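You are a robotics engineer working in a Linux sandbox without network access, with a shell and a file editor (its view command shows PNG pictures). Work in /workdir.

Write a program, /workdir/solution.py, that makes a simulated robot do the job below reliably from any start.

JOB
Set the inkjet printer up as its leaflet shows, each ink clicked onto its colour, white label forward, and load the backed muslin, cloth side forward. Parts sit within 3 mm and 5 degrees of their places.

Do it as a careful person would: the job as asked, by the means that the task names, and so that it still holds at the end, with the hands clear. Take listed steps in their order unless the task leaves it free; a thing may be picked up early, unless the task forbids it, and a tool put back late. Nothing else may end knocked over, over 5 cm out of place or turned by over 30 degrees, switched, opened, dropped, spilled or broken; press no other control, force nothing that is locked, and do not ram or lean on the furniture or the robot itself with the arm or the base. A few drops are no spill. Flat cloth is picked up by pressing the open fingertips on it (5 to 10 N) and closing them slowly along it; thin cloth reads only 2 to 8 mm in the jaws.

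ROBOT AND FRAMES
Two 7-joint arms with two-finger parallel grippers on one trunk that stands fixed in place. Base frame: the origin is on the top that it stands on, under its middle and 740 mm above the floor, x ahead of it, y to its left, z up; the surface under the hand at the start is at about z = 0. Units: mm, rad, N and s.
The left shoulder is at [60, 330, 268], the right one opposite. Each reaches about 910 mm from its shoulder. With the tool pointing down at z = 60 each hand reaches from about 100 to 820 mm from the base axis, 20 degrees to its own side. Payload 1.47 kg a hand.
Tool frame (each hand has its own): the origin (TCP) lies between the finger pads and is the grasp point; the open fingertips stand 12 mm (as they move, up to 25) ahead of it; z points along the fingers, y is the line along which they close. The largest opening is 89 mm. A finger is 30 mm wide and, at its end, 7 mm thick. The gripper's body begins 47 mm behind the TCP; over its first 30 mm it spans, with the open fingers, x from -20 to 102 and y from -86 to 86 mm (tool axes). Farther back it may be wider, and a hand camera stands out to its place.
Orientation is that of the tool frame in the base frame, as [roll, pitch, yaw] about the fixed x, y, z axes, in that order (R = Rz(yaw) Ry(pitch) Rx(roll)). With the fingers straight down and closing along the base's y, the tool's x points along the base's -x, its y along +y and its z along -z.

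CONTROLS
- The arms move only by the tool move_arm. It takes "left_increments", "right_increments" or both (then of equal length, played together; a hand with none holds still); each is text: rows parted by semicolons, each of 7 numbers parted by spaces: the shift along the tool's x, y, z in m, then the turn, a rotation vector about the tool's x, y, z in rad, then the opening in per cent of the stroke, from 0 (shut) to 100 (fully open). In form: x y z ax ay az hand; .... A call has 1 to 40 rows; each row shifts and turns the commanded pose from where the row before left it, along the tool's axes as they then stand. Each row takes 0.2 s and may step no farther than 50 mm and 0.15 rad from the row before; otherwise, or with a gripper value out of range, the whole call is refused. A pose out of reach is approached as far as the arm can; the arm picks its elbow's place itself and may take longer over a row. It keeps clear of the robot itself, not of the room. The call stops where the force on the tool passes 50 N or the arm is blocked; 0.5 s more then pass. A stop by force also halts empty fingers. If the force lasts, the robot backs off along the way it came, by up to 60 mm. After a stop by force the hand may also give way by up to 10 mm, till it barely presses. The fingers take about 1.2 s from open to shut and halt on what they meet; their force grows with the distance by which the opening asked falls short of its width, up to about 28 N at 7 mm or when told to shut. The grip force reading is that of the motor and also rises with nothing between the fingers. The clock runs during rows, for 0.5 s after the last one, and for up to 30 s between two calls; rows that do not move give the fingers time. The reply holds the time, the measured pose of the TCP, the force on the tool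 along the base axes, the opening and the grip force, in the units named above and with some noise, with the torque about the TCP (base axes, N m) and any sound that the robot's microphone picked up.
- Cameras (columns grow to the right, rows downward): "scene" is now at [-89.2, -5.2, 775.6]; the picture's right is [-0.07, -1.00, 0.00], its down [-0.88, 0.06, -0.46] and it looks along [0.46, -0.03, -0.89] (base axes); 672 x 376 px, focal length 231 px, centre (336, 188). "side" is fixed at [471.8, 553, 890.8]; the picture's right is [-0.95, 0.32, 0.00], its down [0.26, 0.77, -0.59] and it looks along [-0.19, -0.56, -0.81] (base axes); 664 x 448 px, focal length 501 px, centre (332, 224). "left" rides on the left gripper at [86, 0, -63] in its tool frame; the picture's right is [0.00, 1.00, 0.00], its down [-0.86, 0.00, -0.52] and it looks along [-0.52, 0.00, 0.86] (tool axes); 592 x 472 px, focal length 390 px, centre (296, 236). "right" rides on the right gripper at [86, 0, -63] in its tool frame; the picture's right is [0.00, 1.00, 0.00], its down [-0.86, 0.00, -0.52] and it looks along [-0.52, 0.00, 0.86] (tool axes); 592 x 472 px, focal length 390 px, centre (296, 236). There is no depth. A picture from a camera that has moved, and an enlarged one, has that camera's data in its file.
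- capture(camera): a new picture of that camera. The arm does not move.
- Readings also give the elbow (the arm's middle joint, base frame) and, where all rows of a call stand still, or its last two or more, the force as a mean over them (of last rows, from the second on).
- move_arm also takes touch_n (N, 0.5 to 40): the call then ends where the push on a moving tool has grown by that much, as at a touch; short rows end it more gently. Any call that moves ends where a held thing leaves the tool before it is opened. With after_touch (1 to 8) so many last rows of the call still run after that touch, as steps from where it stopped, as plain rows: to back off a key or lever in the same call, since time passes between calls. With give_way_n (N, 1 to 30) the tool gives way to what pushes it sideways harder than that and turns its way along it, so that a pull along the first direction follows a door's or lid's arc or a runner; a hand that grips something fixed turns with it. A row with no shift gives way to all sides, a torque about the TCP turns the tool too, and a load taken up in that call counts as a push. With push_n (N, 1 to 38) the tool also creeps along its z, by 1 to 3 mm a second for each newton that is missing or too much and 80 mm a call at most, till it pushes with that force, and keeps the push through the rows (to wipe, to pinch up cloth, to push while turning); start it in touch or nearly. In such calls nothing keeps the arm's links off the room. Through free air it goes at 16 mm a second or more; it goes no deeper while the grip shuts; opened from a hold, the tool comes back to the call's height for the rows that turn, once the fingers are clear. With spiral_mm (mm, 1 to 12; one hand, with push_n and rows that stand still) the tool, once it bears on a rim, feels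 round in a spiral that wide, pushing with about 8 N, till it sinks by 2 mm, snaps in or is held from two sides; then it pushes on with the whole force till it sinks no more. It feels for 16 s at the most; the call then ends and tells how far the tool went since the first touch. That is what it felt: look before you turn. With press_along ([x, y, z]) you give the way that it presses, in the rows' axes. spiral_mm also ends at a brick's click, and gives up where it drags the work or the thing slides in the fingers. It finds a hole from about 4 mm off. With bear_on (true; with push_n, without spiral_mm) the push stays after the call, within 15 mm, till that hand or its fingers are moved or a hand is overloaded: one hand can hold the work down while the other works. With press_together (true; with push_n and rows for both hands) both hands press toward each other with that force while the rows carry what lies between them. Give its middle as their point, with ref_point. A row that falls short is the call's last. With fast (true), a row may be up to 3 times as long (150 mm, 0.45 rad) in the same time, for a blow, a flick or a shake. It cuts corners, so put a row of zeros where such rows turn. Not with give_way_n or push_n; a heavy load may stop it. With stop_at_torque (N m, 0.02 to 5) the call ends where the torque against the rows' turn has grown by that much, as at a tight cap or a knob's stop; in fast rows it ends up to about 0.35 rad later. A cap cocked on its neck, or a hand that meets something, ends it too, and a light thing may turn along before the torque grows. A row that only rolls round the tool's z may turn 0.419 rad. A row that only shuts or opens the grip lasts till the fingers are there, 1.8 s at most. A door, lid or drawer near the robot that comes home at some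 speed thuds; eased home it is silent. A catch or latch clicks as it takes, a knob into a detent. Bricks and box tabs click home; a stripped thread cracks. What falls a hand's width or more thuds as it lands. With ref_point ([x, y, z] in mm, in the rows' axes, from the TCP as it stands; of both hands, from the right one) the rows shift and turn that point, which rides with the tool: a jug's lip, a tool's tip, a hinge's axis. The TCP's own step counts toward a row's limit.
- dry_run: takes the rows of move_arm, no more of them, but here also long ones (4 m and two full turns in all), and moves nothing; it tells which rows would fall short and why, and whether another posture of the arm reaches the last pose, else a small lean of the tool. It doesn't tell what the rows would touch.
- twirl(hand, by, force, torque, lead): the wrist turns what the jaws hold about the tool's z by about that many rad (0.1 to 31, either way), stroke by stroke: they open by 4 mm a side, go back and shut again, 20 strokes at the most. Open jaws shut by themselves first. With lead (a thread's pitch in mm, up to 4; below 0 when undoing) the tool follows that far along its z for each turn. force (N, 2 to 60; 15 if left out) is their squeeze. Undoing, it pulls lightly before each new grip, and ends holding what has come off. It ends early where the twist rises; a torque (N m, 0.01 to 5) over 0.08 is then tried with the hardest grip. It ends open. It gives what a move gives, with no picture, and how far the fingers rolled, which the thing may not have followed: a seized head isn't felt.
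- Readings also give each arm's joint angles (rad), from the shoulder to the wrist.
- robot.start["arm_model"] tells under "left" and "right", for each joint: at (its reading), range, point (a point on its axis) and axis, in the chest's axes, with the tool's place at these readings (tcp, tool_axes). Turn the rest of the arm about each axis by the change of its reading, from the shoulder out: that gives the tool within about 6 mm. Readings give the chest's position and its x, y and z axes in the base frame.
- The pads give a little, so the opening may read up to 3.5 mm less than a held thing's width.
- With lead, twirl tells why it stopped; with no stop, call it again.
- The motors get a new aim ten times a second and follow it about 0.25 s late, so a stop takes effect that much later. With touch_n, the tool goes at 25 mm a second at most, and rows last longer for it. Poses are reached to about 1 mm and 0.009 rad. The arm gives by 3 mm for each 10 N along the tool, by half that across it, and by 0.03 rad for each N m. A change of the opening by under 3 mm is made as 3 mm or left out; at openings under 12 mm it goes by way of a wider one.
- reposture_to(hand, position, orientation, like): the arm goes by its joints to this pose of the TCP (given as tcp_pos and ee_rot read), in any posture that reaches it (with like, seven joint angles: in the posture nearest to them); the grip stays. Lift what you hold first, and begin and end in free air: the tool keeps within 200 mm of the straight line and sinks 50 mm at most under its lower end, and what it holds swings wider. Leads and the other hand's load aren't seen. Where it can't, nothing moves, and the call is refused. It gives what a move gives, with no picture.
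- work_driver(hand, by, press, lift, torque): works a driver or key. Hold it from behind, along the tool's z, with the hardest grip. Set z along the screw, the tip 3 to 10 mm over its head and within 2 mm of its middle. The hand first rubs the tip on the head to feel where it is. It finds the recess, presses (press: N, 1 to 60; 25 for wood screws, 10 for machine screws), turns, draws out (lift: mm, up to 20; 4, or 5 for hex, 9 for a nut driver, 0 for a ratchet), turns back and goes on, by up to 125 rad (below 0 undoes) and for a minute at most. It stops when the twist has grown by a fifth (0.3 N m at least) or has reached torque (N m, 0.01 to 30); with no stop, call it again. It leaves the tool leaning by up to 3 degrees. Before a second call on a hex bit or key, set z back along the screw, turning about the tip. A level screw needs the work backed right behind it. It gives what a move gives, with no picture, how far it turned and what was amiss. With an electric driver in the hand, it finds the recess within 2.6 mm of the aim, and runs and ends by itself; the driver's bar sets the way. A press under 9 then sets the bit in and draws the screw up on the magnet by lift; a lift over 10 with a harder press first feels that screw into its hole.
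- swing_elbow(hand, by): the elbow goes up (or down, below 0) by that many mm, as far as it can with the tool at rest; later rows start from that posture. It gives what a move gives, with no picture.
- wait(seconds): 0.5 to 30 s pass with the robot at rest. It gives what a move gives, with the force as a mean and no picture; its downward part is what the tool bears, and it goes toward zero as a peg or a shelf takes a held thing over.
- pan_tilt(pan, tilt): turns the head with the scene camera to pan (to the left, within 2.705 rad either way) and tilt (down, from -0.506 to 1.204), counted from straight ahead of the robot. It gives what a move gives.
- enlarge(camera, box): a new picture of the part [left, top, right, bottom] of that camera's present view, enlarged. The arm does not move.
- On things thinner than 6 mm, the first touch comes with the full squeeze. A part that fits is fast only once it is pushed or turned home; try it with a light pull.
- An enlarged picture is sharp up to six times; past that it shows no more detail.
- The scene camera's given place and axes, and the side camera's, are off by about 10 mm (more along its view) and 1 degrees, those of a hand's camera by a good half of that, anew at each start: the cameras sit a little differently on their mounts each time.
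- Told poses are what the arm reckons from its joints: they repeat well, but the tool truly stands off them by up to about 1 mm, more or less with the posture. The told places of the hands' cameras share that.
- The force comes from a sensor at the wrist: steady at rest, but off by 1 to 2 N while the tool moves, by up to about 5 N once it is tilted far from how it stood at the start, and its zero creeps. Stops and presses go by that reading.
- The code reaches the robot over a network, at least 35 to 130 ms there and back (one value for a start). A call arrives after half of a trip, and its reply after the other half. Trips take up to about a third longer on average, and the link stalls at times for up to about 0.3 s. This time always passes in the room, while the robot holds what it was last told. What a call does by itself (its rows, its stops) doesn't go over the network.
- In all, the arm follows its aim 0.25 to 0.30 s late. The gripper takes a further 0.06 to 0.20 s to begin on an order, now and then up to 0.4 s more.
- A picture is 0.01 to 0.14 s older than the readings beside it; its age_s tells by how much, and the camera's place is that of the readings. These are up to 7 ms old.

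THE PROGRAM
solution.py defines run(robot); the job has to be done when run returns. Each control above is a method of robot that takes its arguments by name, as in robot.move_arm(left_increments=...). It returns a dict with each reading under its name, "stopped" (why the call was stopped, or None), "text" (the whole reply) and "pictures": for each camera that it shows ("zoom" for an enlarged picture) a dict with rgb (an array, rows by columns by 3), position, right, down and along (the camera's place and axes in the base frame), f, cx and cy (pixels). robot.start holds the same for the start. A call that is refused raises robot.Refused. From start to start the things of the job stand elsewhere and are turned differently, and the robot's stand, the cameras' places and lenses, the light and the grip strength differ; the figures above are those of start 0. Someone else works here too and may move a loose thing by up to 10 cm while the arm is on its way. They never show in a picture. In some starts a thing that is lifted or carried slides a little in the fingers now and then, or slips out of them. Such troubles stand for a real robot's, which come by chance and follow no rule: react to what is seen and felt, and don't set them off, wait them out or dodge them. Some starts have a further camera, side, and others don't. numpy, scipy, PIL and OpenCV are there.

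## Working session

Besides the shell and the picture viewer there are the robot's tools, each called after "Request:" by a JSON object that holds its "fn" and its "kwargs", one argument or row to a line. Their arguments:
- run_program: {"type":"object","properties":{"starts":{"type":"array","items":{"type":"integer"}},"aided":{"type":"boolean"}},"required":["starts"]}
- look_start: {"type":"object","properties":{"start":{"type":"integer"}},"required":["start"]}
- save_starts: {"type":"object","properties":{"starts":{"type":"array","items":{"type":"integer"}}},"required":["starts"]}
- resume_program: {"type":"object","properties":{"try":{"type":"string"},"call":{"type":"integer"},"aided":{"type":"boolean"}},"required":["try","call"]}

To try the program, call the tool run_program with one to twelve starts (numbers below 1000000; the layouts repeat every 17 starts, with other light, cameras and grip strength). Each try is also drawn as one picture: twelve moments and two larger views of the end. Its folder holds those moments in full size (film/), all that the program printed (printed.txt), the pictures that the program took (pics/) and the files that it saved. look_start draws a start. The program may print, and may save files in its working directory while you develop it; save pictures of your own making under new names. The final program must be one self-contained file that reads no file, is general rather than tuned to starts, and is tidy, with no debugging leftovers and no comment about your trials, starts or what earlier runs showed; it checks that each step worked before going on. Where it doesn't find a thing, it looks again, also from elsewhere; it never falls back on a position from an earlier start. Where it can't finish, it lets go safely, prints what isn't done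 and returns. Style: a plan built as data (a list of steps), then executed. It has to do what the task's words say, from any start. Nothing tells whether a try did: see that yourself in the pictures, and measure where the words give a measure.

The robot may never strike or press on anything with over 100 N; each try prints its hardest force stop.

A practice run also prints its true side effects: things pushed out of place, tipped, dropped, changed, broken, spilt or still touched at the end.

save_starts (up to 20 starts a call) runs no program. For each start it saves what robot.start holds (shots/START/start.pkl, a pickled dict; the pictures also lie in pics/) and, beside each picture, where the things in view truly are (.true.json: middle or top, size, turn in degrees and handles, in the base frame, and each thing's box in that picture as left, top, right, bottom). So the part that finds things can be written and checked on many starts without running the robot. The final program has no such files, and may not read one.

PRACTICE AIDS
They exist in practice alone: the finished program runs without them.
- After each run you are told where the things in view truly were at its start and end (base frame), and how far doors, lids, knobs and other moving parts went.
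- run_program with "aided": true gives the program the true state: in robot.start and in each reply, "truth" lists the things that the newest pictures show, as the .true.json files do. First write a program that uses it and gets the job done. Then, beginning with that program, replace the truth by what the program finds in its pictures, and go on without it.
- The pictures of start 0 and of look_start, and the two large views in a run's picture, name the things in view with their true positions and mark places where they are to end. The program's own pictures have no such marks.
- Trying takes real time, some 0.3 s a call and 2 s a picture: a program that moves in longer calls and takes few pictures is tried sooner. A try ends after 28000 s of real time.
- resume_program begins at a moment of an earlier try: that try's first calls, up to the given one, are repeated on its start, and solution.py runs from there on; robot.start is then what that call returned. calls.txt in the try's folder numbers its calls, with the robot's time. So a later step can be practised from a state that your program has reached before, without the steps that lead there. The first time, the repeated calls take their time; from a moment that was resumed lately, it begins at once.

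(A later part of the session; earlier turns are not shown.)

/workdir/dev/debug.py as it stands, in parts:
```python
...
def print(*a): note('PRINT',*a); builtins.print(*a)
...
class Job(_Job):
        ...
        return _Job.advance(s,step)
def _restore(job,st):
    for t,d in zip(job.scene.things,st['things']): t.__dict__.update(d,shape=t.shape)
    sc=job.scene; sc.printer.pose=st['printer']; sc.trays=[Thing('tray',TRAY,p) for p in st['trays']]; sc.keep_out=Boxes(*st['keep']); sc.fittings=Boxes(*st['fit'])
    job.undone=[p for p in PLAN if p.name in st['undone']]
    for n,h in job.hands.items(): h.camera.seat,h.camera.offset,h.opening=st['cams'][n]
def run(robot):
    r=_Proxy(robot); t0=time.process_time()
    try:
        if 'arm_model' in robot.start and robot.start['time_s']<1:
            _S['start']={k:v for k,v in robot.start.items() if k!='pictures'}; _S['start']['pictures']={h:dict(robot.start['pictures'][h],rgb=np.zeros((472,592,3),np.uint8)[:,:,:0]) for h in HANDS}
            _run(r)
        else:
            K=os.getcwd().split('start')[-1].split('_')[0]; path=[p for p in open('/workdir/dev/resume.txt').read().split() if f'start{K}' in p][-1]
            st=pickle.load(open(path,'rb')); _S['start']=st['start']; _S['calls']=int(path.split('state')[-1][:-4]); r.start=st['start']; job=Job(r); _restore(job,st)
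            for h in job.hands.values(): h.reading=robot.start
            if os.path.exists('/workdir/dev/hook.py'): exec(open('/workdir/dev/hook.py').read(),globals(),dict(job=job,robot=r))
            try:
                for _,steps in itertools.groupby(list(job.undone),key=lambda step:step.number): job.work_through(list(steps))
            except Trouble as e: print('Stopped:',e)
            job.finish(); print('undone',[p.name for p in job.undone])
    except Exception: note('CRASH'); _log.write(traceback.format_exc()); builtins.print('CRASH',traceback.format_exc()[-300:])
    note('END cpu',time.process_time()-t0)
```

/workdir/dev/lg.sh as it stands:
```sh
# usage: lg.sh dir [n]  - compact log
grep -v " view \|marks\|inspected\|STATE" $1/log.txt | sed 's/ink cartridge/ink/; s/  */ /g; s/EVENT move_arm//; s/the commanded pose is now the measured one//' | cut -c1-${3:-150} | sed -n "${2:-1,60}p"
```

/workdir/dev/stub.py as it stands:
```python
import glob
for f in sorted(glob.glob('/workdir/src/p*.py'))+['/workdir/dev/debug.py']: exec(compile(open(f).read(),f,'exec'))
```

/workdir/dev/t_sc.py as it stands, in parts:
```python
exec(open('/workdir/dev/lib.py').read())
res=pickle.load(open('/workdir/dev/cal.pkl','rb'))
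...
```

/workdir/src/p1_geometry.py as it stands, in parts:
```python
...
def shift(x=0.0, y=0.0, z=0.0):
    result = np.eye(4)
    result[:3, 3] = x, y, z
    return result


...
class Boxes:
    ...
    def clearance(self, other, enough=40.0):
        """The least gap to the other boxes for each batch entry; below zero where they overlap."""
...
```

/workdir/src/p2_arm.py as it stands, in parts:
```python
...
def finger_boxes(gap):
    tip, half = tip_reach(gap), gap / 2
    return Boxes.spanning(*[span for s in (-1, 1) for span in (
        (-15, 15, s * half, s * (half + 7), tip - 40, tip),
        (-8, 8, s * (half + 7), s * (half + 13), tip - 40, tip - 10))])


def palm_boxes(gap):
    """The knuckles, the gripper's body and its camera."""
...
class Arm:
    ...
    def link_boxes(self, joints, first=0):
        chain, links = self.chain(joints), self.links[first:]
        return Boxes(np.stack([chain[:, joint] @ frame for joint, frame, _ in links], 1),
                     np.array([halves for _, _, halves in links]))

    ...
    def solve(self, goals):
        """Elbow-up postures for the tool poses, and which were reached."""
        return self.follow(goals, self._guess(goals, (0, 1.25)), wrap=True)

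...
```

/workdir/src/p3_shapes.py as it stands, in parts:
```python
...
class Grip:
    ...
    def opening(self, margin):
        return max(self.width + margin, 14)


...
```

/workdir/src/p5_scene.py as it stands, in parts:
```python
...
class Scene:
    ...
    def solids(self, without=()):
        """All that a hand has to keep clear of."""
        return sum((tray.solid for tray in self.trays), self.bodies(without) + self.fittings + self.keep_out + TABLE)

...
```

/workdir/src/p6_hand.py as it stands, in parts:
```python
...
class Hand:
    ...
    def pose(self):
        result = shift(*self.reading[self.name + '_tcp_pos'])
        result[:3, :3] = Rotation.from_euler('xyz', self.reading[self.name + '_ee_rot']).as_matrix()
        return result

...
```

```bash
cd /workdir && sh dev/lg.sh runs/015_start19 1,62 135
```

```text
257 0s advance print head None 307.67 -30.74 5.93
270 379s hover print head (370.8,-290.8,17.0|-90/0) 0.86 o1 ~print [-0.23 -0.84 0.05]
284 398s hold print head (281.5,3.6,118.4|-84/0) 0.79 o2 [0.2 0.0 -0.5|0.0 -0.2 -0.1] ~print [ 0.51 -1.44 0.38]
284 398s host printer (321.5,-28.1,-0.2|-84/0) 0.82 o3 [0.5 0.6 0.1|-0.0 0.0 0.1] ~inkjet[ 0.51 -1.08 -48.19]
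290 405s hold print head (281.7,3.3,67.5|-84/1) 0.83 o4 [0.4 0.2 -0.6|-0.0 -0.7 -0.1] ~print [-0.26 -1.73 1.45]
290 405s host printer (321.3,-28.0,-0.2|-84/0) 0.55 o5 [-0.1 -0.2 0.0|-0.0 0.0 0.4] ~inkjet[ 0.34 -0.95 -48.16]
295 412s insert (0.0, 0.0) [-0.6 0.4 2.4|0.0 0.0 -0.1] [-0.1, -3.0, 1.1]
300 417s insert (1.0, 0.0) [1.2 -0.2 11.6|-0.1 0.1 -0.4] [0.0, 0.6, -0.2]
305 424s insert (0.0, -1.0) [0.1 -0.5 1.9|0.2 0.3 -0.3] [2.9, 0.1, 2.6]
315 436s advance print head None 0.61 0.83 0.33
315 436s advance black ink [0.32 0.3 0.3 ] 310.49 -36.66 5.44
323 447s hover ink (303.6,-261.4,26.0|-90/0) 0.79 o8 ~black [-0.45 -1.44 -0. ]
340 468s hold ink (276.6,47.3,142.0|-84/3) 0.77 o9 [-1.7 -1.4 0.2|-0.2 2.4 -0.2] ~black [-0.43 -1.75 -0.97]
340 468s host print head (281.4,2.6,48.7|-84/0) 0.80 o10 [0.7 0.1 0.0|-0.0 -0.0 0.0] ~print [ 0.38 -1.36 0.68]
346 475s hold ink (276.8,48.0,85.0|-84/0) 0.83 o11 [-0.1 -0.2 0.1|-0.2 -0.2 0.0] ~black [ 0.83 -2. -0.97]
346 475s host print head (281.3,2.8,48.7|-84/0) 0.89 o12 [-0.2 -0.1 0.0|0.0 -0.0 -0.0] ~print [ 0.28 -1.18 0.69]
351 481s insert (0.0, 0) [0.4 0.3 11.2|0.1 -0.3 0.4] [2.7, -1.5, 2.8]
356 487s insert (0.7, 0) [0.8 0.2 11.2|0.0 -0.2 -0.1] [0.1, 0.0, 2.6]
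361 493s insert (-0.7, 0) [0.0 0.9 10.6|-0.2 -0.3 -0.1] [1.0, -2.0, 4.5]
370 504s top 10.78 [0.6, -0.4, 0.5]
378 514s advance black ink [0.21 0.2 0.2 ] 0.52 9.01 1.09
390 529s top 10.58 [0.5, 0.1, 0.9]
398 539s advance black ink [0.21 0.21 0.21] 0.85 8.51 0.34
410 554s top 10.18 [0.6, -0.2, 0.7]
418 564s advance black ink [0.21 0.21 0.21] 0.86 9.49 1.46
430 579s top 9.98 [0.5, -0.4, 0.3]
431 581s  None snap
431 581s push snap -0.62 [-3.3, 5.3, 37.0]
432 582s PRINT black ink: the left hand fell short: None
432 582s advance black ink [0.21 0.21 0.21] 0.86 9.49 1.46
433 583s PRINT black ink: the left hand fell short: None
433 583s advance black ink [0.21 0.21 0.21] 0.86 9.49 1.46
438 590s top -0.12 [0.3, -0.3, 0.9]
446 602s advance black ink [0.21 0.21 0.21] 1.14 -0.21 0.45
446 602s advance grey ink None 462.84 -55.69 121.56
446 602s advance blue ink [0.17 0.65 0.97] 343.67 -36.69 5.81
454 613s hover ink (303.1,-331.7,26.0|-90/0) 0.76 o21 ~blue i[-0.87 -1.67 0.01]
470 632s hold ink (281.0,11.0,141.4|-84/2) 0.67 o22 [-2.1 -0.7 0.5|-0.2 2.5 0.1] ~blue i[ 0.04 -1.99 -0.57]
470 632s host print head (281.1,3.0,48.7|-84/0) 0.73 o23 [-0.2 -0.2 0.0|-0.0 -0.0 -0.0] ~print [ 0.08 -2.03 0.7 ]
476 639s hold ink (281.0,11.3,85.6|-84/1) 0.73 o24 [0.3 -0.5 -0.3|-0.2 -0.0 -0.0] ~blue i[ 0.04 -1.68 -0.45]
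476 639s host print head (280.6,2.9,48.7|-84/0) 0.83 o25 [-0.0 -0.5 0.0|-0.0 -0.0 0.1] ~print [-0.38 -2.06 0.71]
481 646s insert (0.0, 0) [1.1 -0.2 10.3|0.0 -0.0 -0.1] [0.1, -0.4, 3.2]
490 657s top 9.66 [0.9, -0.9, 0.6]
491 658s  None snap
491 658s push snap -0.94 [-3.9, 5.2, 35.9]
492 659s PRINT blue ink: the left hand fell short: None
500 669s advance blue ink [0.14 0.64 0.9 ] 0.98 -0.65 0.01
500 669s advance pink ink [0.91 0.29 0.63] 468.22 -44.84 179.96
511 682s hover ink (293.8,-475.1,17.9|96/0) 0.72 o28 ~pink i[ 0.82 -1.09 -2.13]
528 702s hold ink (282.6,-6.3,143.3|-84/1) 0.73 o29 [-0.7 -0.6 -0.9|0.0 0.6 -0.2] ~pink i[ 0.63 0.67 -1.67]
528 702s host print head (281.5,3.5,48.7|-84/0) 0.64 o30 [-0.5 0.9 0.0|-0.0 -0.0 -0.2] ~print [-0.49 -1.45 0.73]
534 709s hold ink (278.7,-5.9,93.8|-84/2) 0.67 o31 [5.1 -0.6 -8.2|0.1 -1.6 -0.1] ~pink i[-4.34 0.11 6.76]
534 709s host print head (281.5,4.3,48.7|-84/0) 0.62 o32 [-0.7 0.1 -0.0|-0.0 0.0 -0.1] ~print [-0.46 -0.73 0.72]
539 714s insert (0.0, 0) [-0.4 1.0 22.4|0.1 -0.2 -0.0] [0.7, 0.6, -0.3]
544 718s insert (0.7, 0) [-0.0 0.6 22.1|0.3 -0.2 -0.1] [0.7, 0.5, 0.2]
549 723s insert (-0.7, 0) [-1.3 0.9 22.1|0.3 0.2 -0.0] [0.5, 0.3, 0.1]
554 727s insert (1.4, 0) [0.6 1.0 22.1|0.0 -0.0 0.2] [0.6, 0.3, 0.0]
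559 731s insert (-1.4, 0) [-2.1 0.8 22.0|0.5 -0.0 -0.1] [0.5, 0.6, 0.1]
560 733s PRINT pink ink: the pink ink does not go into its seat
569 743s hold ink (128.1,76.6,79.3|-175/1) 0.77 o33 [-3.9 2.6 10.3|0.1 -1.0 0.1] ~pink i[0.1 0.59 0.26]
587 770s advance pink ink [0.92 0.3 0.64] 179.09 -42.72 90.05
599 786s hover ink (124.4,80.1,20.0|-175/0) 0.83 o36 ~pink i[0.42 0.13 0. ]
```

```bash
cd /workdir && cat > dev/o.py <<'E'
import sys,cv2,numpy as np
d=sys.argv[1]; ims=[cv2.imread(f'/workdir/runs/{d}/o{int(n):03d}.jpg') for n in sys.argv[3:]]; s=float(sys.argv[2])
ims=[cv2.resize(i,(int(592*s),int(472*s)),interpolation=cv2.INTER_AREA) for i in ims]; c=max(1,min(len(ims),int(1250//(592*s))))
while len(ims)%c: ims.append(ims[0]*0)
cv2.imwrite('/workdir/view/m.png',np.vstack([np.hstack(ims[k:k+c]) for k in range(0,len(ims),c)]))
E
python3 dev/o.py 015_start19 0.7 29 31 32 11 12 4; grep -n "grey\|PRINT" runs/015_start19/log.txt | tail -5 | cut -c1-150;  grep "grey i\[" -A1 runs/014_start19/log.txt | head -12 | cut -c1-150
```

```text
192:999 1273s PRINT pink ink: the right hand fell short: None
195:1000 1274s PRINT pink ink: the right hand fell short: None
209:1031 1318s PRINT yellow ink: the ink cartridge slipped out of the fingers
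320:1573 1985s PRINT Stopped: the yellow ink could not be put in its seat
321:1575 1988s PRINT undone ['grey ink', 'yellow ink', 'red ink', 'cover', 'sheet support', 'muslin sheet']
93 164s view ink cartridge (151.0,-414.9,7.0|9/90) 0.86 o7 ~grey i[-0.02 -0.94 0. ]
96 167s view ink cartridge (152.3,-415.8,7.0|-137/90) 0.78 o8 ~grey i[ 1.27 -1.79 0. ]
96 167s marks [0.01 0.02 nan nan nan nan nan nan]
102 174s view ink cartridge (152.3,-415.7,6.2|33/92) 0.67 o9 ~grey i[ 1.31 -1.66 -0.75]
102 174s marks [ 0.04 -0.06 nan nan -0.06 0.09 nan nan]
106 179s view ink cartridge (151.8,-415.5,7.0|-40/90) 0.78 o10 ~grey i[ 0.8 -1.51 0. ]
106 179s marks [ nan nan nan nan -0. 0.01 nan nan]
109 182s view ink cartridge (151.6,-415.4,7.0|180/90) 0.79 o11 ~grey i[ 0.6 -1.42 0. ]
109 182s marks [ nan nan nan nan 0.01 0.01 nan nan]
109 182s inspected ink cartridge (151.6,-415.4,7.0|-1/90) 0.79 ~grey i[ 0.6 -1.42 0. ]
112 184s view ink cartridge (257.1,-372.0,13.0|93/90) 0.88 o12 ~yellow[ 0.05 -1.03 0. ]
```

View /workdir/view/m.png

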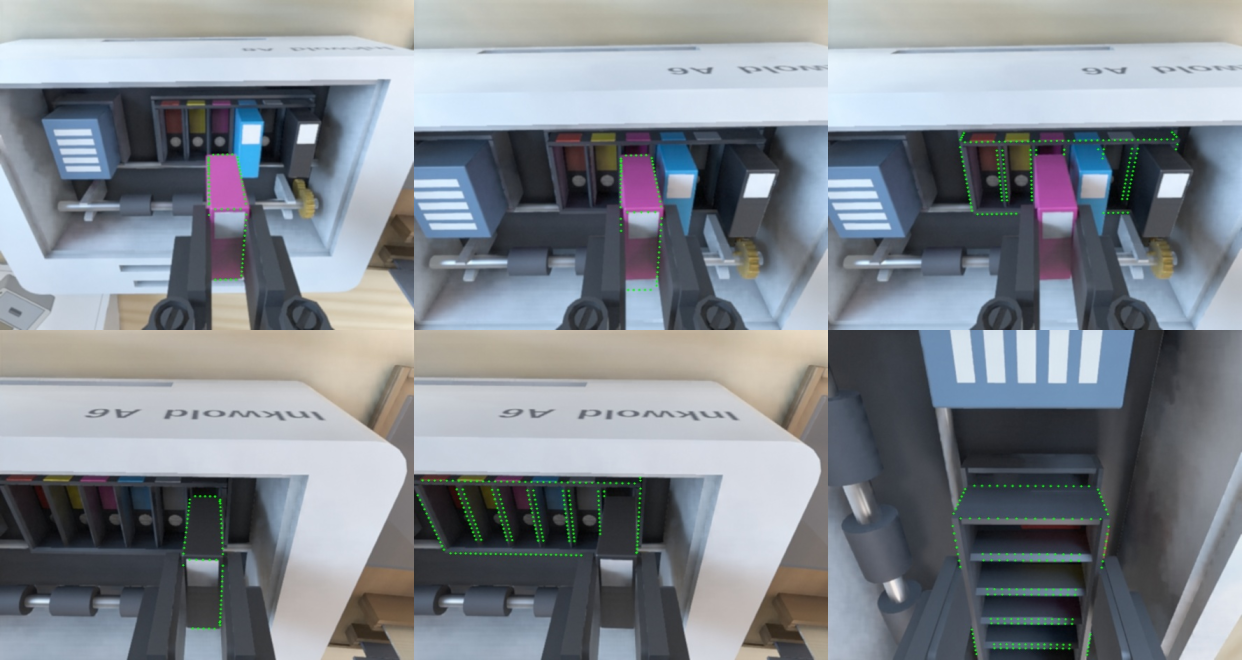

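```bash
cd /workdir && grep -v " view \|STATE" runs/015_start19/log.txt | sed 's/ink cartridge/ink/; s/  */ /g' | awk '$1>=1000 && $1<1180' | cut -c1-130 | head -24; ls runs/015_start19/state*.pkl | sed 's/.*state//' | sort -n | tr '\n' ' '
cat > dev/off.py <<'E'
# offline job from a state pickle
exec(open('/workdir/dev/lib.py').read())
def note(*a): pass
src=open('/workdir/dev/debug.py').read(); exec(src[src.index('def _restore'):src.index('def run(robot)')])
def load(path):
    st=pickle.load(open('/workdir/runs/'+path,'rb')); R=type('R',(),dict(start=st['start'],Refused=Exception))(); job=Job(R); _restore(job,st); return job
def near(job,x,y): return min((t for t in job.scene.things if t.pose is not None),key=lambda t:np.hypot(t.pose[0,3]-x,t.pose[1,3]-y))
E
cat > dev/t1.py <<'E'
exec(open('/workdir/dev/off.py').read())
job=load('015_start19/state446.pkl'); t=near(job,151,-414); h=job.hands['right']; G=t.shape.other_grips
tools=t.pose@np.array([g.pose for g in G]); ob=job.scene.solids([t])+h.other.arm.column
for g,T in zip(G,tools):
    if T[2,2]>-.4: continue
    gr=finger_boxes(g.opening(8))+finger_boxes(g.width)+palm_boxes(g.opening(8)); c=gr.at(T[None]).clearance(ob)[0]
    if c<1.2: continue
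    q,ok=h.arm.solve(T[None]); col=gr.at(np.array([shift(z=z)@T for z in(0,30,70)])).clearance(h.arm.column)
    if col.min()>0: print(g.width,T[:3,2].round(2),round(c,1),ok,col.round(),q[0].round(1),h.arm.link_boxes(q).clearance(ob).round(),h.arm.link_boxes(q,2).clearance(h.arm.column).round())
E
python3 dev/t1.py | sed 's/  */ /g'
```

```text
1000 1274s PRINT pink ink: the right hand fell short: None
1000 1274s advance pink ink [0.9 0.29 0.63] 0.17 9.20 0.35
1005 1282s top -0.11 [1.0, 1.1, -0.5]
1013 1293s marks [ 0.59 -0.36 nan nan nan nan nan nan]
1013 1293s inspected ink (282.9,-5.5,60.8|-85/0) 0.74 ~pink i[ 0.9 -0.51 -1.23]
1013 1293s advance pink ink [0.91 0.29 0.64] 1.20 -1.91 0.41
1013 1293s advance yellow ink [0.92 0.81 0.19] 351.42 -49.68 90.13
1021 1301s hover ink (259.9,-371.8,13.0|-55/90) 0.84 o79 ~yellow[ 1.9 -0.81 -0.04]
1031 1318s EVENT reposture_to stopped (right hand): the held thing left the tool; the commanded pose is now the measured one None
1031 1318s PRINT yellow ink: the ink slipped out of the fingers
1047 1340s marks [ 0.16 -0.16 nan nan 0.08 -0.07 nan nan]
1050 1343s marks [ nan nan nan nan -0.01 -0.01 nan nan]
1054 1348s marks [ nan nan nan nan -0.01 -0.01 nan nan]
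1058 1354s marks [ nan nan nan nan -0.01 -0.01 nan nan]
1058 1354s inspected ink (310.9,-468.2,13.0|89/102) 0.80 ~yellow[ 0.95 -1.16 -0.99]
1058 1354s advance yellow ink None 446.70 -49.67 104.89
1068 1367s hover ink (311.4,-467.4,13.0|89/102) 0.86 o85 ~yellow[ 1.36 -0.38 -1. ]
1084 1388s hold ink (336.7,-356.2,82.1|35/91) 0.84 o86 [1.7 1.5 0.0|0.1 0.7 0.1] ~yellow[ 0.71 -1.24 -0.94]
1100 1410s marks [-0.35 0.54 nan nan 0.02 -0.02 nan nan]
1100 1410s inspected ink (334.8,-354.1,13.0|11/90) 0.81 ~yellow[ 0.76 -0.13 0. ]
1100 1410s advance yellow ink [1.04 0.89 0.21] 335.68 -49.68 116.94
1108 1419s hover ink (335.3,-354.9,13.0|-180/90) 0.82 o89 ~yellow[ 1.28 -0.91 -0.02]
1124 1437s hold ink (335.5,-356.9,83.1|178/91) 0.76 o90 [-0.1 1.2 -0.6|0.1 1.1 0.1] ~yellow[ 2.55 -0.87 0.15]
1140 1461s marks [ 0.53 -0.39 nan nan -0.03 0.02 nan nan]
257.pkl 308.pkl 315.pkl 371.pkl 391.pkl 411.pkl 432.pkl 433.pkl 439.pkl 446.pkl 492.pkl 500.pkl 578.pkl 667.pkl 753.pkl 813.pkl 911.pkl 975.pkl 999.pkl 1000.pkl 1006.pkl 1013.pkl 1031.pkl 1093.pkl 1133.pkl 1173.pkl 1213.pkl 1253.pkl 1293.pkl 1333.pkl 1373.pkl 1413.pkl 1453.pkl 1493.pkl 1533.pkl 42 [-0.71 -0.04 -0.71] 2.5 [False] [11. 11. 11.] [-0.3 0. 0. 2.8 -0.3 1.1 3. ] [40.] [40.]
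42 [-0.5 -0.03 -0.87] 2.5 [ True] [15. 15. 15.] [-0.4 -0.3 0. 3. -0.3 0.9 -0.2] [40.] [40.]
42 [-0.5 -0.03 -0.87] 2.5 [ True] [1. 1. 1.] [-0.4 -0.3 0. 3. -0.3 0.9 2.9] [40.] [40.]
42 [-0.26 -0.01 -0.97] 2.5 [False] [13. 13. 13.] [-0.5 -0.8 -0. 3.1 -0.2 0.9 -0.4] [40.] [22.]
42 [-0.26 -0.01 -0.97] 2.5 [False] [1. 1. 1.] [-0.5 -0.8 -0. 3.1 -0.2 0.9 2.7] [40.] [22.]
40 [-0.05 0.86 -0.5 ] 2.5 [False] [20. 20. 20.] [-1.2 0.3 -0. 2.6 0.3 1.3 -3.1] [31.] [40.]
40 [-0.04 0.71 -0.71] 2.5 [False] [13. 13. 13.] [-1.2 0. -0. 2.8 0.3 1.1 -3. ] [40.] [40.]
40 [-0.03 0.5 -0.87] 2.5 [ True] [18. 18. 18.] [-1.1 -0.3 -0. 3. 0.3 0.9 0.2] [40.] [40.]
40 [-0.03 0.5 -0.87] 2.5 [ True] [1. 1. 1.] [-1.1 -0.3 -0. 3. 0.3 0.9 -2.9] [40.] [40.]
40 [-0.01 0.26 -0.97] 2.5 [False] [12. 12. 12.] [-1. -0.8 0. 3.1 0.2 0.9 0.4] [17.] [20.]
```

```bash
cd /workdir; ls; wc -l src/*; cat src/p1*; cat src/p2*
```

```text
dev
pics
runs
shots
solution.py
src
start0
view
  135 src/p1_geometry.py
  118 src/p2_arm.py
  192 src/p3_shapes.py
  259 src/p4_vision.py
  172 src/p5_scene.py
  281 src/p6_hand.py
  166 src/p7_looking.py
  369 src/p8_job.py
 1692 total
"""Set up the inkjet printer as its leaflet shows, and load the backed muslin.

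Every thing is known by its shape alone. The hand cameras find the shapes, a planner picks grasps
and resting places that fit between them, and each step of PLAN is checked by touch and by sight.
Lengths are in mm; a pose is a 4 x 4 matrix in the base frame unless its name says otherwise.
"""
import contextlib
import itertools
import math
from dataclasses import dataclass, field

import cv2
import numpy as np
from scipy.optimize import linear_sum_assignment
from scipy.spatial.transform import Rotation


class Trouble(Exception):
    """A move or a step did not go as planned."""


# ---------------------------------------------------------------- geometry

def shift(x=0.0, y=0.0, z=0.0):
    result = np.eye(4)
    result[:3, 3] = x, y, z
    return result


def twist(motion):
    """The pose given by a shift and a rotation vector."""
    result = shift(*motion[:3])
    result[:3, :3] = cv2.Rodrigues(np.array(motion[3:], float))[0]
    return result


def untwist(pose):
    return np.r_[pose[:3, 3], Rotation.from_matrix(pose[:3, :3]).as_rotvec()]


def turn(axis, degrees):
    return twist(np.eye(6)[3 + 'xyz'.index(axis)] * math.radians(degrees))


def inverse(pose):
    return np.linalg.inv(pose)


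def carry(pose, points):
    return np.asarray(points, float) @ pose[:3, :3].T + pose[:3, 3]


def apart(first, second):
    """The distance and the angle in degrees between two poses."""
    motion = untwist(inverse(first) @ second)
    return np.linalg.norm(motion[:3]), math.degrees(np.linalg.norm(motion[3:]))


def unit(vectors):
    return vectors / np.maximum(np.linalg.norm(vectors, axis=-1, keepdims=True), 1e-9)


def dot(first, second):
    return (first * second).sum(-1)


class Boxes:
    """A set of boxes, given by their frames and half sizes. Frames may have leading batch axes."""

    def __init__(self, frames, halves):
        self.frames, self.halves = frames, halves

    @classmethod
    def spanning(cls, *spans):
        """Boxes along the axes, each given as (x0, x1, y0, y1, z0, z1)."""
        spans = np.array(spans, float).reshape(-1, 3, 2)
        frames = np.tile(np.eye(4), (len(spans), 1, 1))
        frames[:, :3, 3] = spans.mean(2)
        return cls(frames, np.abs(spans[..., 1] - spans[..., 0]) / 2)

    def __add__(self, other):
        return Boxes(np.concatenate([self.frames, other.frames], -3), np.r_[self.halves, other.halves])

    def at(self, poses):
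        return Boxes(poses[..., None, :, :] @ self.frames, self.halves)

    def grown(self, by):
        return Boxes(self.frames, self.halves + by)

    def _bounds(self):
        frames = self.frames.reshape(-1, 4, 4)
        halves = np.broadcast_to(self.halves, self.frames.shape[:-2] + (3,)).reshape(-1, 3)
        return frames, halves, dot(np.abs(frames[:, :3, :3]), halves[:, None])

    def clearance(self, other, enough=40.0):
        """The least gap to the other boxes for each batch entry; below zero where they overlap."""
        (fa, ha, reach_a), (fb, hb, reach_b) = self._bounds(), other._bounds()
        close = np.ones((len(fa), len(fb)), bool)
        for k in range(3):
            close &= np.abs(fa[:, k, 3, None] - fb[:, k, 3]) < reach_a[:, k, None] + reach_b[:, k] + enough
        a, b = np.nonzero(close)
        ha, hb = ha[a], hb[b]
        relative = inverse(fa)[a] @ fb[b]
        r, t = relative[:, :3, :3], relative[:, :3, 3]
        size = np.abs(r)
        own_faces = np.abs(t) - ha - dot(size, hb[:, None])
        other_faces = np.abs((t[..., None] * r).sum(1)) - hb - (size * ha[..., None]).sum(1)
        i, j = [1, 2, 0], [2, 0, 1]
        crossed = (np.abs(t[:, j, None] * r[:, i] - t[:, i, None] * r[:, j])
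                   - ha[:, i, None] * size[:, j] - ha[:, j, None] * size[:, i]
                   - hb[:, None, i] * size[:, :, j] - hb[:, None, j] * size[:, :, i])
        crossed /= np.sqrt(np.maximum(1 - r ** 2, 0.01))
        crossed[size > 0.99] = -np.inf
        gaps = np.full(len(fa), enough, float)
        np.minimum.at(gaps, a, np.c_[own_faces, other_faces, crossed.reshape(-1, 9)].max(1))
        return gaps.reshape(self.frames.shape[:-2]).min(-1, initial=enough)

    def hide(self, points, eye):
        """Which of the points cannot be seen from the eye."""
        if not len(points):
            return np.zeros(0, bool)
        middle = points.mean(0)
        spread = np.linalg.norm(points - middle, axis=1).max()
        offsets, ray = self.frames[:, :3, 3] - middle, eye - middle
        nearest = np.clip(offsets @ ray / (ray @ ray), 0, 1)[:, None] * ray
        near = np.linalg.norm(offsets - nearest, axis=1) < spread + np.linalg.norm(self.halves, axis=1)
        frames, halves = self.frames[near], self.halves[near, None] - 0.25
        start = (points - frames[:, None, :3, 3]) @ frames[:, :3, :3]
        way = (eye - points) @ frames[:, :3, :3] + 1e-9
        first, second = (-halves - start) / way, (halves - start) / way
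        enters, leaves = np.minimum(first, second).max(2), np.maximum(first, second).min(2)
        return ((enters < leaves) & (leaves > 0) & (enters < 1)).any(0)


NOTHING = Boxes.spanning()


# ---------------------------------------------------------------- arms

HANDS = ('right', 'left')
FULL_GAP = 88.8
DOWN = turn('y', 180)


def tip_reach(gap):
    """How far the fingertips stand ahead of the tool's origin; they swing on 55 mm links."""
    return math.sqrt(55 ** 2 - (gap / 2 - 8.94) ** 2) - 30.04


def finger_boxes(gap):
    tip, half = tip_reach(gap), gap / 2
    return Boxes.spanning(*[span for s in (-1, 1) for span in (
        (-15, 15, s * half, s * (half + 7), tip - 40, tip),
        (-8, 8, s * (half + 7), s * (half + 13), tip - 40, tip - 10))])


def palm_boxes(gap):
    """The knuckles, the gripper's body and its camera."""
    tip, half = tip_reach(gap), gap / 2
    wide = max(55, min(half + 50, 86))
    knuckles = [(-10, 10, s * half, s * (half + out), tip - 55, tip - back) for s in (-1, 1) for out, back in ((17, 40), (28, 46))]
    return Boxes.spanning(*knuckles,
                          (-10, 10, -wide, wide, -75, tip - 55), (-28, 28, -54, 54, -80, -47),
                          (-39, 39, -54, 54, -150, -80), (-59, -39, -19, 19, -126, -84), (30, 112, -24, 24, -100, -58))


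class Arm:
    """The kinematics of one arm, for many postures at once."""

    def __init__(self, start, hand):
        model, chest = start['arm_model'][hand], np.array(start['chest position'])
        self.known = np.array(model['at'])
        self.low, self.high = np.array(model['range']).T + [[0.04], [-0.04]]
        self.points, self.axes = np.array(model['point']) + chest, unit(np.array(model['axis']))
        self.tool = shift(*(chest + model['tcp']))
        self.tool[:3, :3] = Rotation.from_matrix(np.array(model['tool_axes']).T).as_matrix()
        self.crosses = np.cross(np.eye(3), self.axes[:, None])
        self.foot = self.points[0] * [1, 1, 0]
        self.column = Boxes.spanning((-63, 63, -40, 40, 0, 300), (-40, 40, -63, 63, 0, 300), (-53, 53, -53, 53, 0, 300)
                                     ).at(shift(*self.foot))
        self.links = [self._link(*link) for link in ((1, 1, 2, 65), (3, 3, 4, 58), (5, 5, 6, 42))]

    def _link(self, joint, begin, end, radius):
        along = self.points[end] - self.points[begin]
        frame = shift(*(self.points[begin] + along / 2))
        across = unit(np.cross(self.axes[joint], along))
        frame[:3, :3] = np.c_[across, np.cross(unit(along), across), unit(along)]
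        return joint, frame, [radius, radius, np.linalg.norm(along) / 2 + 0.7 * radius]

    def chain(self, joints):
        """How each link is displaced from the model's posture."""
        angles = (joints - self.known)[..., None, None]
        spins = np.eye(3) + np.sin(angles) * self.crosses + (1 - np.cos(angles)) * (self.crosses @ self.crosses)
        links = np.tile(np.eye(4), (len(joints), 7, 1, 1))
        links[..., :3, :3] = spins
        links[..., :3, 3] = self.points - dot(spins, self.points[:, None])
        for k in range(1, 7):
            links[:, k] = links[:, k - 1] @ links[:, k]
        return links

    def tool_poses(self, joints):
        return self.chain(joints)[:, 6] @ self.tool

    def link_boxes(self, joints, first=0):
        chain, links = self.chain(joints), self.links[first:]
        return Boxes(np.stack([chain[:, joint] @ frame for joint, frame, _ in links], 1),
                     np.array([halves for _, _, halves in links]))

    def _guess(self, goals, wrist):
        place = goals[:, :3, 3] - 247 * goals[:, :3, 2] - self.foot
        joints = np.tile([0, -0.4, 0, 2.3, *wrist, 0], (len(goals), 1))
        joints[:, 0] = self.axes[0, 2] * np.arctan2(place[:, 1], place[:, 0])
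        relative = self.tool_poses(joints)[:, :3, :3].transpose(0, 2, 1) @ goals[:, :3, :3]
        roll = np.arctan2(relative[:, 1, 0] - relative[:, 0, 1], relative[:, 0, 0] + relative[:, 1, 1])
        joints[:, 6] = roll * np.sign(self.axes[6] @ self.tool[:3, 2])
        return joints

    def follow(self, goals, joints, wrap=False):
        """The postures for the tool poses that lie next to the given ones, and which were reached."""
        joints = np.array(joints, float)
        low, high = self.low.copy(), self.high.copy()
        if wrap:
            low[6], high[6] = -9, 9
        errors, busy = np.zeros(len(goals)), np.arange(len(goals))
        for step in range(30):
            chain = self.chain(joints[busy])
            tool, goal = chain[:, 6] @ self.tool, goals[busy]
            axes = dot(chain[..., :3, :3], self.axes[:, None])
            pivots = dot(chain[..., :3, :3], self.points[:, None]) + chain[..., :3, 3]
            jacobian = np.concatenate([np.cross(axes, tool[:, None, :3, 3] - pivots) / 300, axes], 2)
            error = np.c_[(goal - tool)[:, :3, 3] / 300, np.cross(tool[:, :3, :3], goal[:, :3, :3], axis=1).sum(2) / 2]
            errors[busy] = np.abs(goal - tool)[:, :3].max(1).dot([1, 1, 1, 1 / 300])
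            pull = joints[busy] * [0, 0, -0.5, 0, 0, 0, 0] * (step < 12)
            rest = error - (jacobian * pull[..., None]).sum(1)
            normal = jacobian.transpose(0, 2, 1) @ jacobian + 1e-3 * np.eye(6)
            change = pull + (jacobian @ np.linalg.solve(normal, rest[..., None]))[..., 0]
            largest = np.abs(change).max(1)
            joints[busy] = np.clip(joints[busy] + change / np.maximum(1, largest / 0.4)[:, None], low, high)
            busy = busy[largest > 3e-4]
            if not len(busy):
                break
        joints[:, 6] = (joints[:, 6] + math.pi) % (2 * math.pi) - math.pi
        return joints, (errors < 4e-3) & (np.abs(joints[:, 6]) <= self.high[6] + 1e-6)

    def solve(self, goals):
        """Elbow-up postures for the tool poses, and which were reached."""
        return self.follow(goals, self._guess(goals, (0, 1.25)), wrap=True)

    def strain(self, joints):
        """How awkward the postures are: near a limit, twisted, or with the wrist stretched straight."""
        slack = np.minimum(joints - self.low, self.high - joints)
        return (4 * np.maximum(0, 0.3 - slack).sum(1) + 0.5 * np.abs(joints[:, 2]) + 0.2 * np.abs(joints[:, 4])
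                + 3 * np.maximum(0, 0.5 - joints[:, 5]) + 2 * np.maximum(0, 0.6 - joints[:, 3]))
```

```bash
cd /workdir; cat src/p3*
```

```text
# ---------------------------------------------------------------- shapes

def frame_lines(x0, x1, y0, y1, z, inset=0.0):
    """The four sides of a level rectangle, each stopping short of the corners by the inset."""
    return [((x0 + inset, y, z), (x1 - inset, y, z)) for y in (y0, y1)] + \
           [((x, y0 + inset, z), (x, y1 - inset, z)) for x in (x0, x1)]


def box_lines(x0, x1, y0, y1, z0, z1):
    return frame_lines(x0, x1, y0, y1, z0) + frame_lines(x0, x1, y0, y1, z1) + \
        [((x, y, z0), (x, y, z1)) for x in (x0, x1) for y in (y0, y1)]


def walls(inner, outer, z0, z1):
    """The four boxes between two level rectangles, each given as (x0, x1, y0, y1)."""
    return [(outer[0], inner[0], *outer[2:], z0, z1), (inner[1], outer[1], *outer[2:], z0, z1),
            (*outer[:2], outer[2], inner[2], z0, z1), (*outer[:2], inner[3], outer[3], z0, z1)]


def centred(x, y, half_x, half_y):
    return x - half_x, x + half_x, y - half_y, y + half_y


def patch(x0, x1, y0, y1, z0, z1):
    """Sample points spread over a flat piece of surface."""
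    axes = [np.linspace(a, b, 1 if a == b else 4) for a, b in ((x0, x1), (y0, y1), (z0, z1))]
    return np.array(list(itertools.product(*axes)))


@dataclass(eq=False)
class Grip:
    """The tool's pose in a thing's axes, and how wide the thing is there."""
    pose: np.ndarray
    width: float

    def opening(self, margin):
        return max(self.width + margin, 14)


def pinch(tip, across, width, leans=(0,)):
    """The grips with the fingertips at a point, closing along an axis and leaning about it."""
    frame = shift(*tip) @ {'x': turn('z', 90), 'y': np.eye(4), 'z': turn('x', 90)}[across]
    return [Grip(frame @ turn('y', 180 + lean) @ turn('z', flip) @ shift(z=-tip_reach(width)), width)
            for lean in leans for flip in (0, 180)]


def box_grips(halves, axes):
    """Grips on a box from all round, with the fingertips stopping short of its far sides."""
    grips = []
    for across, lean in itertools.product(axes, range(0, 360, 15)):
        side, _, ahead = pinch((0, 0, 0), across, 0, [lean])[0].pose[:3, :3].T.round(6)
        tip = np.sign(ahead) * np.minimum(8 * np.abs(ahead), np.array(halves) - 2.5 - 15 * np.abs(side))
        grips += pinch(tip, across, 2 * halves['xyz'.index(across)], [lean])
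    return grips


@dataclass(eq=False)
class Shape:
    """A kind of thing, in its own axes.

    spans are the boxes that it fills, and lines and rods the edges that a camera sees of it. It can lie
    in any of the rests. Its outline is alike in all the ways; each of the marks tells those apart by two
    patches and the colour weights in which the first exceeds the second. It is put in its place with one
    of the seating grips, and may be moved about with any of the other grips.
    """
    spans: list
    lines: list
    rods: list = ()
    rests: list = (np.eye(4),)
    ways: list = (np.eye(4),)
    marks: list = ()
    seating_grips: list = ()
    other_grips: list = ()
    period: int = 180
    spacing: float = 3.0
    outline_depth: float = 13.0
    on_tray: tuple = ()
    mistakes: list = (np.eye(4),)

    def __post_init__(self):
        self.solid = Boxes.spanning(*self.spans)
        self.corners = np.array([corner for span in self.spans
                                 for corner in itertools.product(span[0:2], span[2:4], span[4:6])], float)
        self.radius = np.linalg.norm(self.corners, axis=1).max()

    def height(self, pose):
        """How far above its lowest point the thing's origin is."""
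        return -(self.corners @ pose[2, :3]).min()

    def edges(self, eye):
        """Points along the edges as seen from the eye, their directions and the line that each lies on."""
        lines = list(self.lines)
        facing = unit(eye * [0, 1, 1])
        across = np.cross([1, 0, 0], facing)
        for x0, x1, radius, ends in self.rods:
            lines += [((x0, 0, 0) + s * radius * across, (x1, 0, 0) + s * radius * across) for s in (-1, 1)]
            arc = radius * np.array([math.cos(a) * facing + math.sin(a) * across for a in (-0.9, -0.3, 0.3, 0.9)])
            lines += [((x, 0, 0) + a, (x, 0, 0) + b) for x in ends for a, b in zip(arc, arc[1:])]
        begin, end = np.array(lines, float).transpose(1, 0, 2)
        counts = np.maximum(1, np.round(np.linalg.norm(end - begin, axis=1) / self.spacing)).astype(int)
        owner = np.repeat(np.arange(len(lines)), counts)
        share = np.concatenate([(np.arange(n) + 1) / (n + 1) for n in counts])[:, None]
        return begin[owner] + share * (end - begin)[owner], unit(end - begin)[owner], owner


EITHER_END = (np.eye(4), turn('z', 180))
BRIGHTER, WARMER = np.array([1, 1, 1]) / 3, np.array([1, 0, -1])
SLOTS = (-45, -27, -9, 9, 27, 45)
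CAVITY, RECESS = (-109.7, 109.7, -81.8, 47.6), (-114, 114, -86, 52)
CARRIAGE, SOCKET = centred(-35, -36, 59.2, 28.3), centred(72, -36, 21.7, 26.7)
TRAY_FLOOR = 6

PRINTER = Shape(
    spans=walls(RECESS, (-145, 145, -97.5, 97.5), 0, 95) + walls(CAVITY, RECESS, 0, 91) + [(*CAVITY, 0, 34)]
    + walls(centred(-35, -36, 56, 25), CARRIAGE, 34, 49) + walls(centred(72, -36, 18.5, 23.5), SOCKET, 34, 54)
    + [(*centred(x, 22, 3.1, 9.1), 34, 74) for x in (-82, 82)] + [(-110, 110, -6, 0, 42, 48)],
    lines=frame_lines(-145, 145, -97.5, 97.5, 95, 18) + frame_lines(*RECESS, 95) + frame_lines(*CAVITY, 91)
    + frame_lines(*centred(0, 64, 56.4, 4.1), 95) + frame_lines(*centred(0, 84, 47.7, 4.4), 95)
    + frame_lines(*CARRIAGE, 49) + frame_lines(*SOCKET, 54),
    period=360, spacing=6)

TRAY = Shape(
    spans=[(-125, 125, -140, 140, 0, TRAY_FLOOR)] + walls((-121, 121, -136, 136), (-125, 125, -140, 140), 0, 8.5),
    lines=frame_lines(-125.3, 125.3, -140.3, 140.3, 8.5) + frame_lines(-125.3, 125.3, -140.3, 140.3, 0)
    + frame_lines(-120.7, 120.7, -135.7, 135.7, 8.5),
    spacing=12, outline_depth=3, mistakes=[shift(x, y) for x in (0, -5, 5) for y in (0, -5, 5)])

ROLLER = Shape(
    spans=[(-106, 106, -2.8, 2.8, -2.8, 2.8), (-102, -94, -8, 8, -8, 8)]
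    + [(x - 12, x + 12, -6.3, 6.3, -6.3, 6.3) for x in (-42, 0, 42)],
    lines=[],
    rods=[(x - 12, x + 12, 9, (x - 12, x + 12)) for x in (-42, 0, 42)]
    + [(-92, -56, 4, ()), (-28, -14, 4, ()), (14, 28, 4, ()), (56, 106, 4, (106,)), (-102, -94, 11.5, (-102, -94))],
    ways=EITHER_END, marks=[(patch(-100, -96, -3, 3, 9, 9), patch(96, 100, -1, 1, 3, 3), WARMER)],
    seating_grips=pinch((0, 0, -6.5), 'y', 17.6),
    other_grips=[grip for x in (-42, 0, 42) for grip in pinch((x, 0, -1.5), 'y', 17.6, (-20, 20))],
    period=360, outline_depth=16, on_tray=(0, 105, 22),
    mistakes=[shift(x) @ end for x in (0, -42, 42) for end in EITHER_END])

PAD = Shape(
    spans=[(-18, 18, -23, 23, -22, 22)],
    lines=box_lines(-17.85, 17.85, -22.85, 22.85, -22, 21.9)
    + [((-12, y + side, 22.2), (12, y + side, 22.2)) for y in range(-14, 15, 7) for side in (-2.05, 2.05)],
    rests=[np.eye(4), turn('y', 90)],
    ways=[turn('x', angle) for angle in range(0, 360, 90)],
    marks=[(patch(-9, 9, -14, 7, 22.3, 22.3), patch(-9, 9, -10.5, 10.5, 22.3, 22.3), BRIGHTER)],
    seating_grips=pinch((0, 0, 4), 'x', 36) + pinch((0, 0, 4), 'y', 46) + pinch((0, 0, 7), 'x', 36, (-15, 15)),
    other_grips=box_grips((18, 23, 22), 'xyz'))

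HEAD = Shape(
    spans=walls((-53.5, 53.5, -22.5, 22.5), (-55.5, 55.5, -24.5, 24.5), -11, 10.5)
    + [(-55.5, 55.5, -24.5, 24.5, -11, -6)] + [(x + 7.5, x + 10.5, -22, 22, -11, 6.6) for x in SLOTS[:-1]],
    lines=box_lines(-55.5, 55.5, -24.5, 24.5, -11, 10.5)
    + [((x + side, -20, 6.6), (x + side, 20, 6.6)) for x in SLOTS[:-1] for side in (7.5, 10.5)],
    ways=EITHER_END,
    marks=[(patch(x - 3, x + 3, -14, 0, -5.5, -5.5), patch(-x - 3, -x + 3, -14, 0, -5.5, -5.5), WARMER) for x in SLOTS[3:]],
    seating_grips=[grip for x in (0, -18, 18) for grip in pinch((x, 0, 2.8), 'y', 49)],
    other_grips=box_grips((55.5, 24.5, 10.5), 'y'),
    mistakes=[shift(x) for x in (0, -18, 18)])

LABEL, BESIDE_LABEL = patch(-3.5, 3.5, -17, -9, 20.3, 20.3), patch(-3.5, 3.5, -2, 12, 20.3, 20.3)
CARTRIDGE = Shape(
    spans=[(-7, 7, -21, 21, -20, 20)],
    lines=box_lines(-7, 7, -21, 21, -20, 20),
    rests=[np.eye(4), turn('y', 90)],
    ways=[turn('x', angle) @ end for angle in range(0, 360, 90) for end in EITHER_END],
    marks=[(LABEL, BESIDE_LABEL, BRIGHTER)],
    seating_grips=pinch((0, 0, 12), 'x', 14),
    other_grips=box_grips((7, 21, 20), 'xyz'))

COVER = Shape(
    spans=[(-113.7, 113.7, -68.6, 68.6, -9.5, -6.5), (-28, 28, -7, 7, -7, 9.5)],
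    lines=frame_lines(-113.7, 113.7, -68.6, 68.6, -7) + frame_lines(-28, 28, -6, 6, 8.5, 3),
    seating_grips=pinch((0, 0, -3.5), 'y', 14),
    other_grips=pinch((0, 0, 1), 'y', 14, (-20, 20)),
    spacing=5, on_tray=(0, -58, 15.5), mistakes=[shift(x, y) for x in (0, -6, 6) for y in (0, -6, 6)])

SUPPORT = Shape(
    spans=[(-60, 60, -1.8, 1.8, -22.5, 52.5), (-45, 45, -1.8, 1.8, -52.5, -22.5)],
    lines=[((s * x0, y, z0), (s * x1, y, z1)) for y in (-1.8, 1.8) for s in (-1, 1) for x0, z0, x1, z1 in (
        (0, 52.5, 46, 52.5), (60, -22, 60, 38))],
    seating_grips=pinch((0, 0, 34), 'y', 3.6) + pinch((42, 0, 36), 'y', 3.6, (30, 45)) + pinch((-42, 0, 36), 'y', 3.6, (-30, -45)),
    spacing=4, on_tray=(0, 105, 58.5))

SHEET = Shape(
    spans=[(-52.5, 52.5, -0.65, 0.65, -74, 74)],
    lines=[((-52.5, 0, 74), (52.5, 0, 74))] + [((x, 0, -44), (x, 0, 74)) for x in (-52.5, 52.5)],
    ways=EITHER_END, marks=[(patch(-40, 40, -1, -1, 45, 66), patch(-40, 40, 1, 1, 45, 66), 2 * WARMER)],
    seating_grips=pinch((0, 0, 57), 'y', 1.3),
    spacing=5, on_tray=(0, 55, 80))
```

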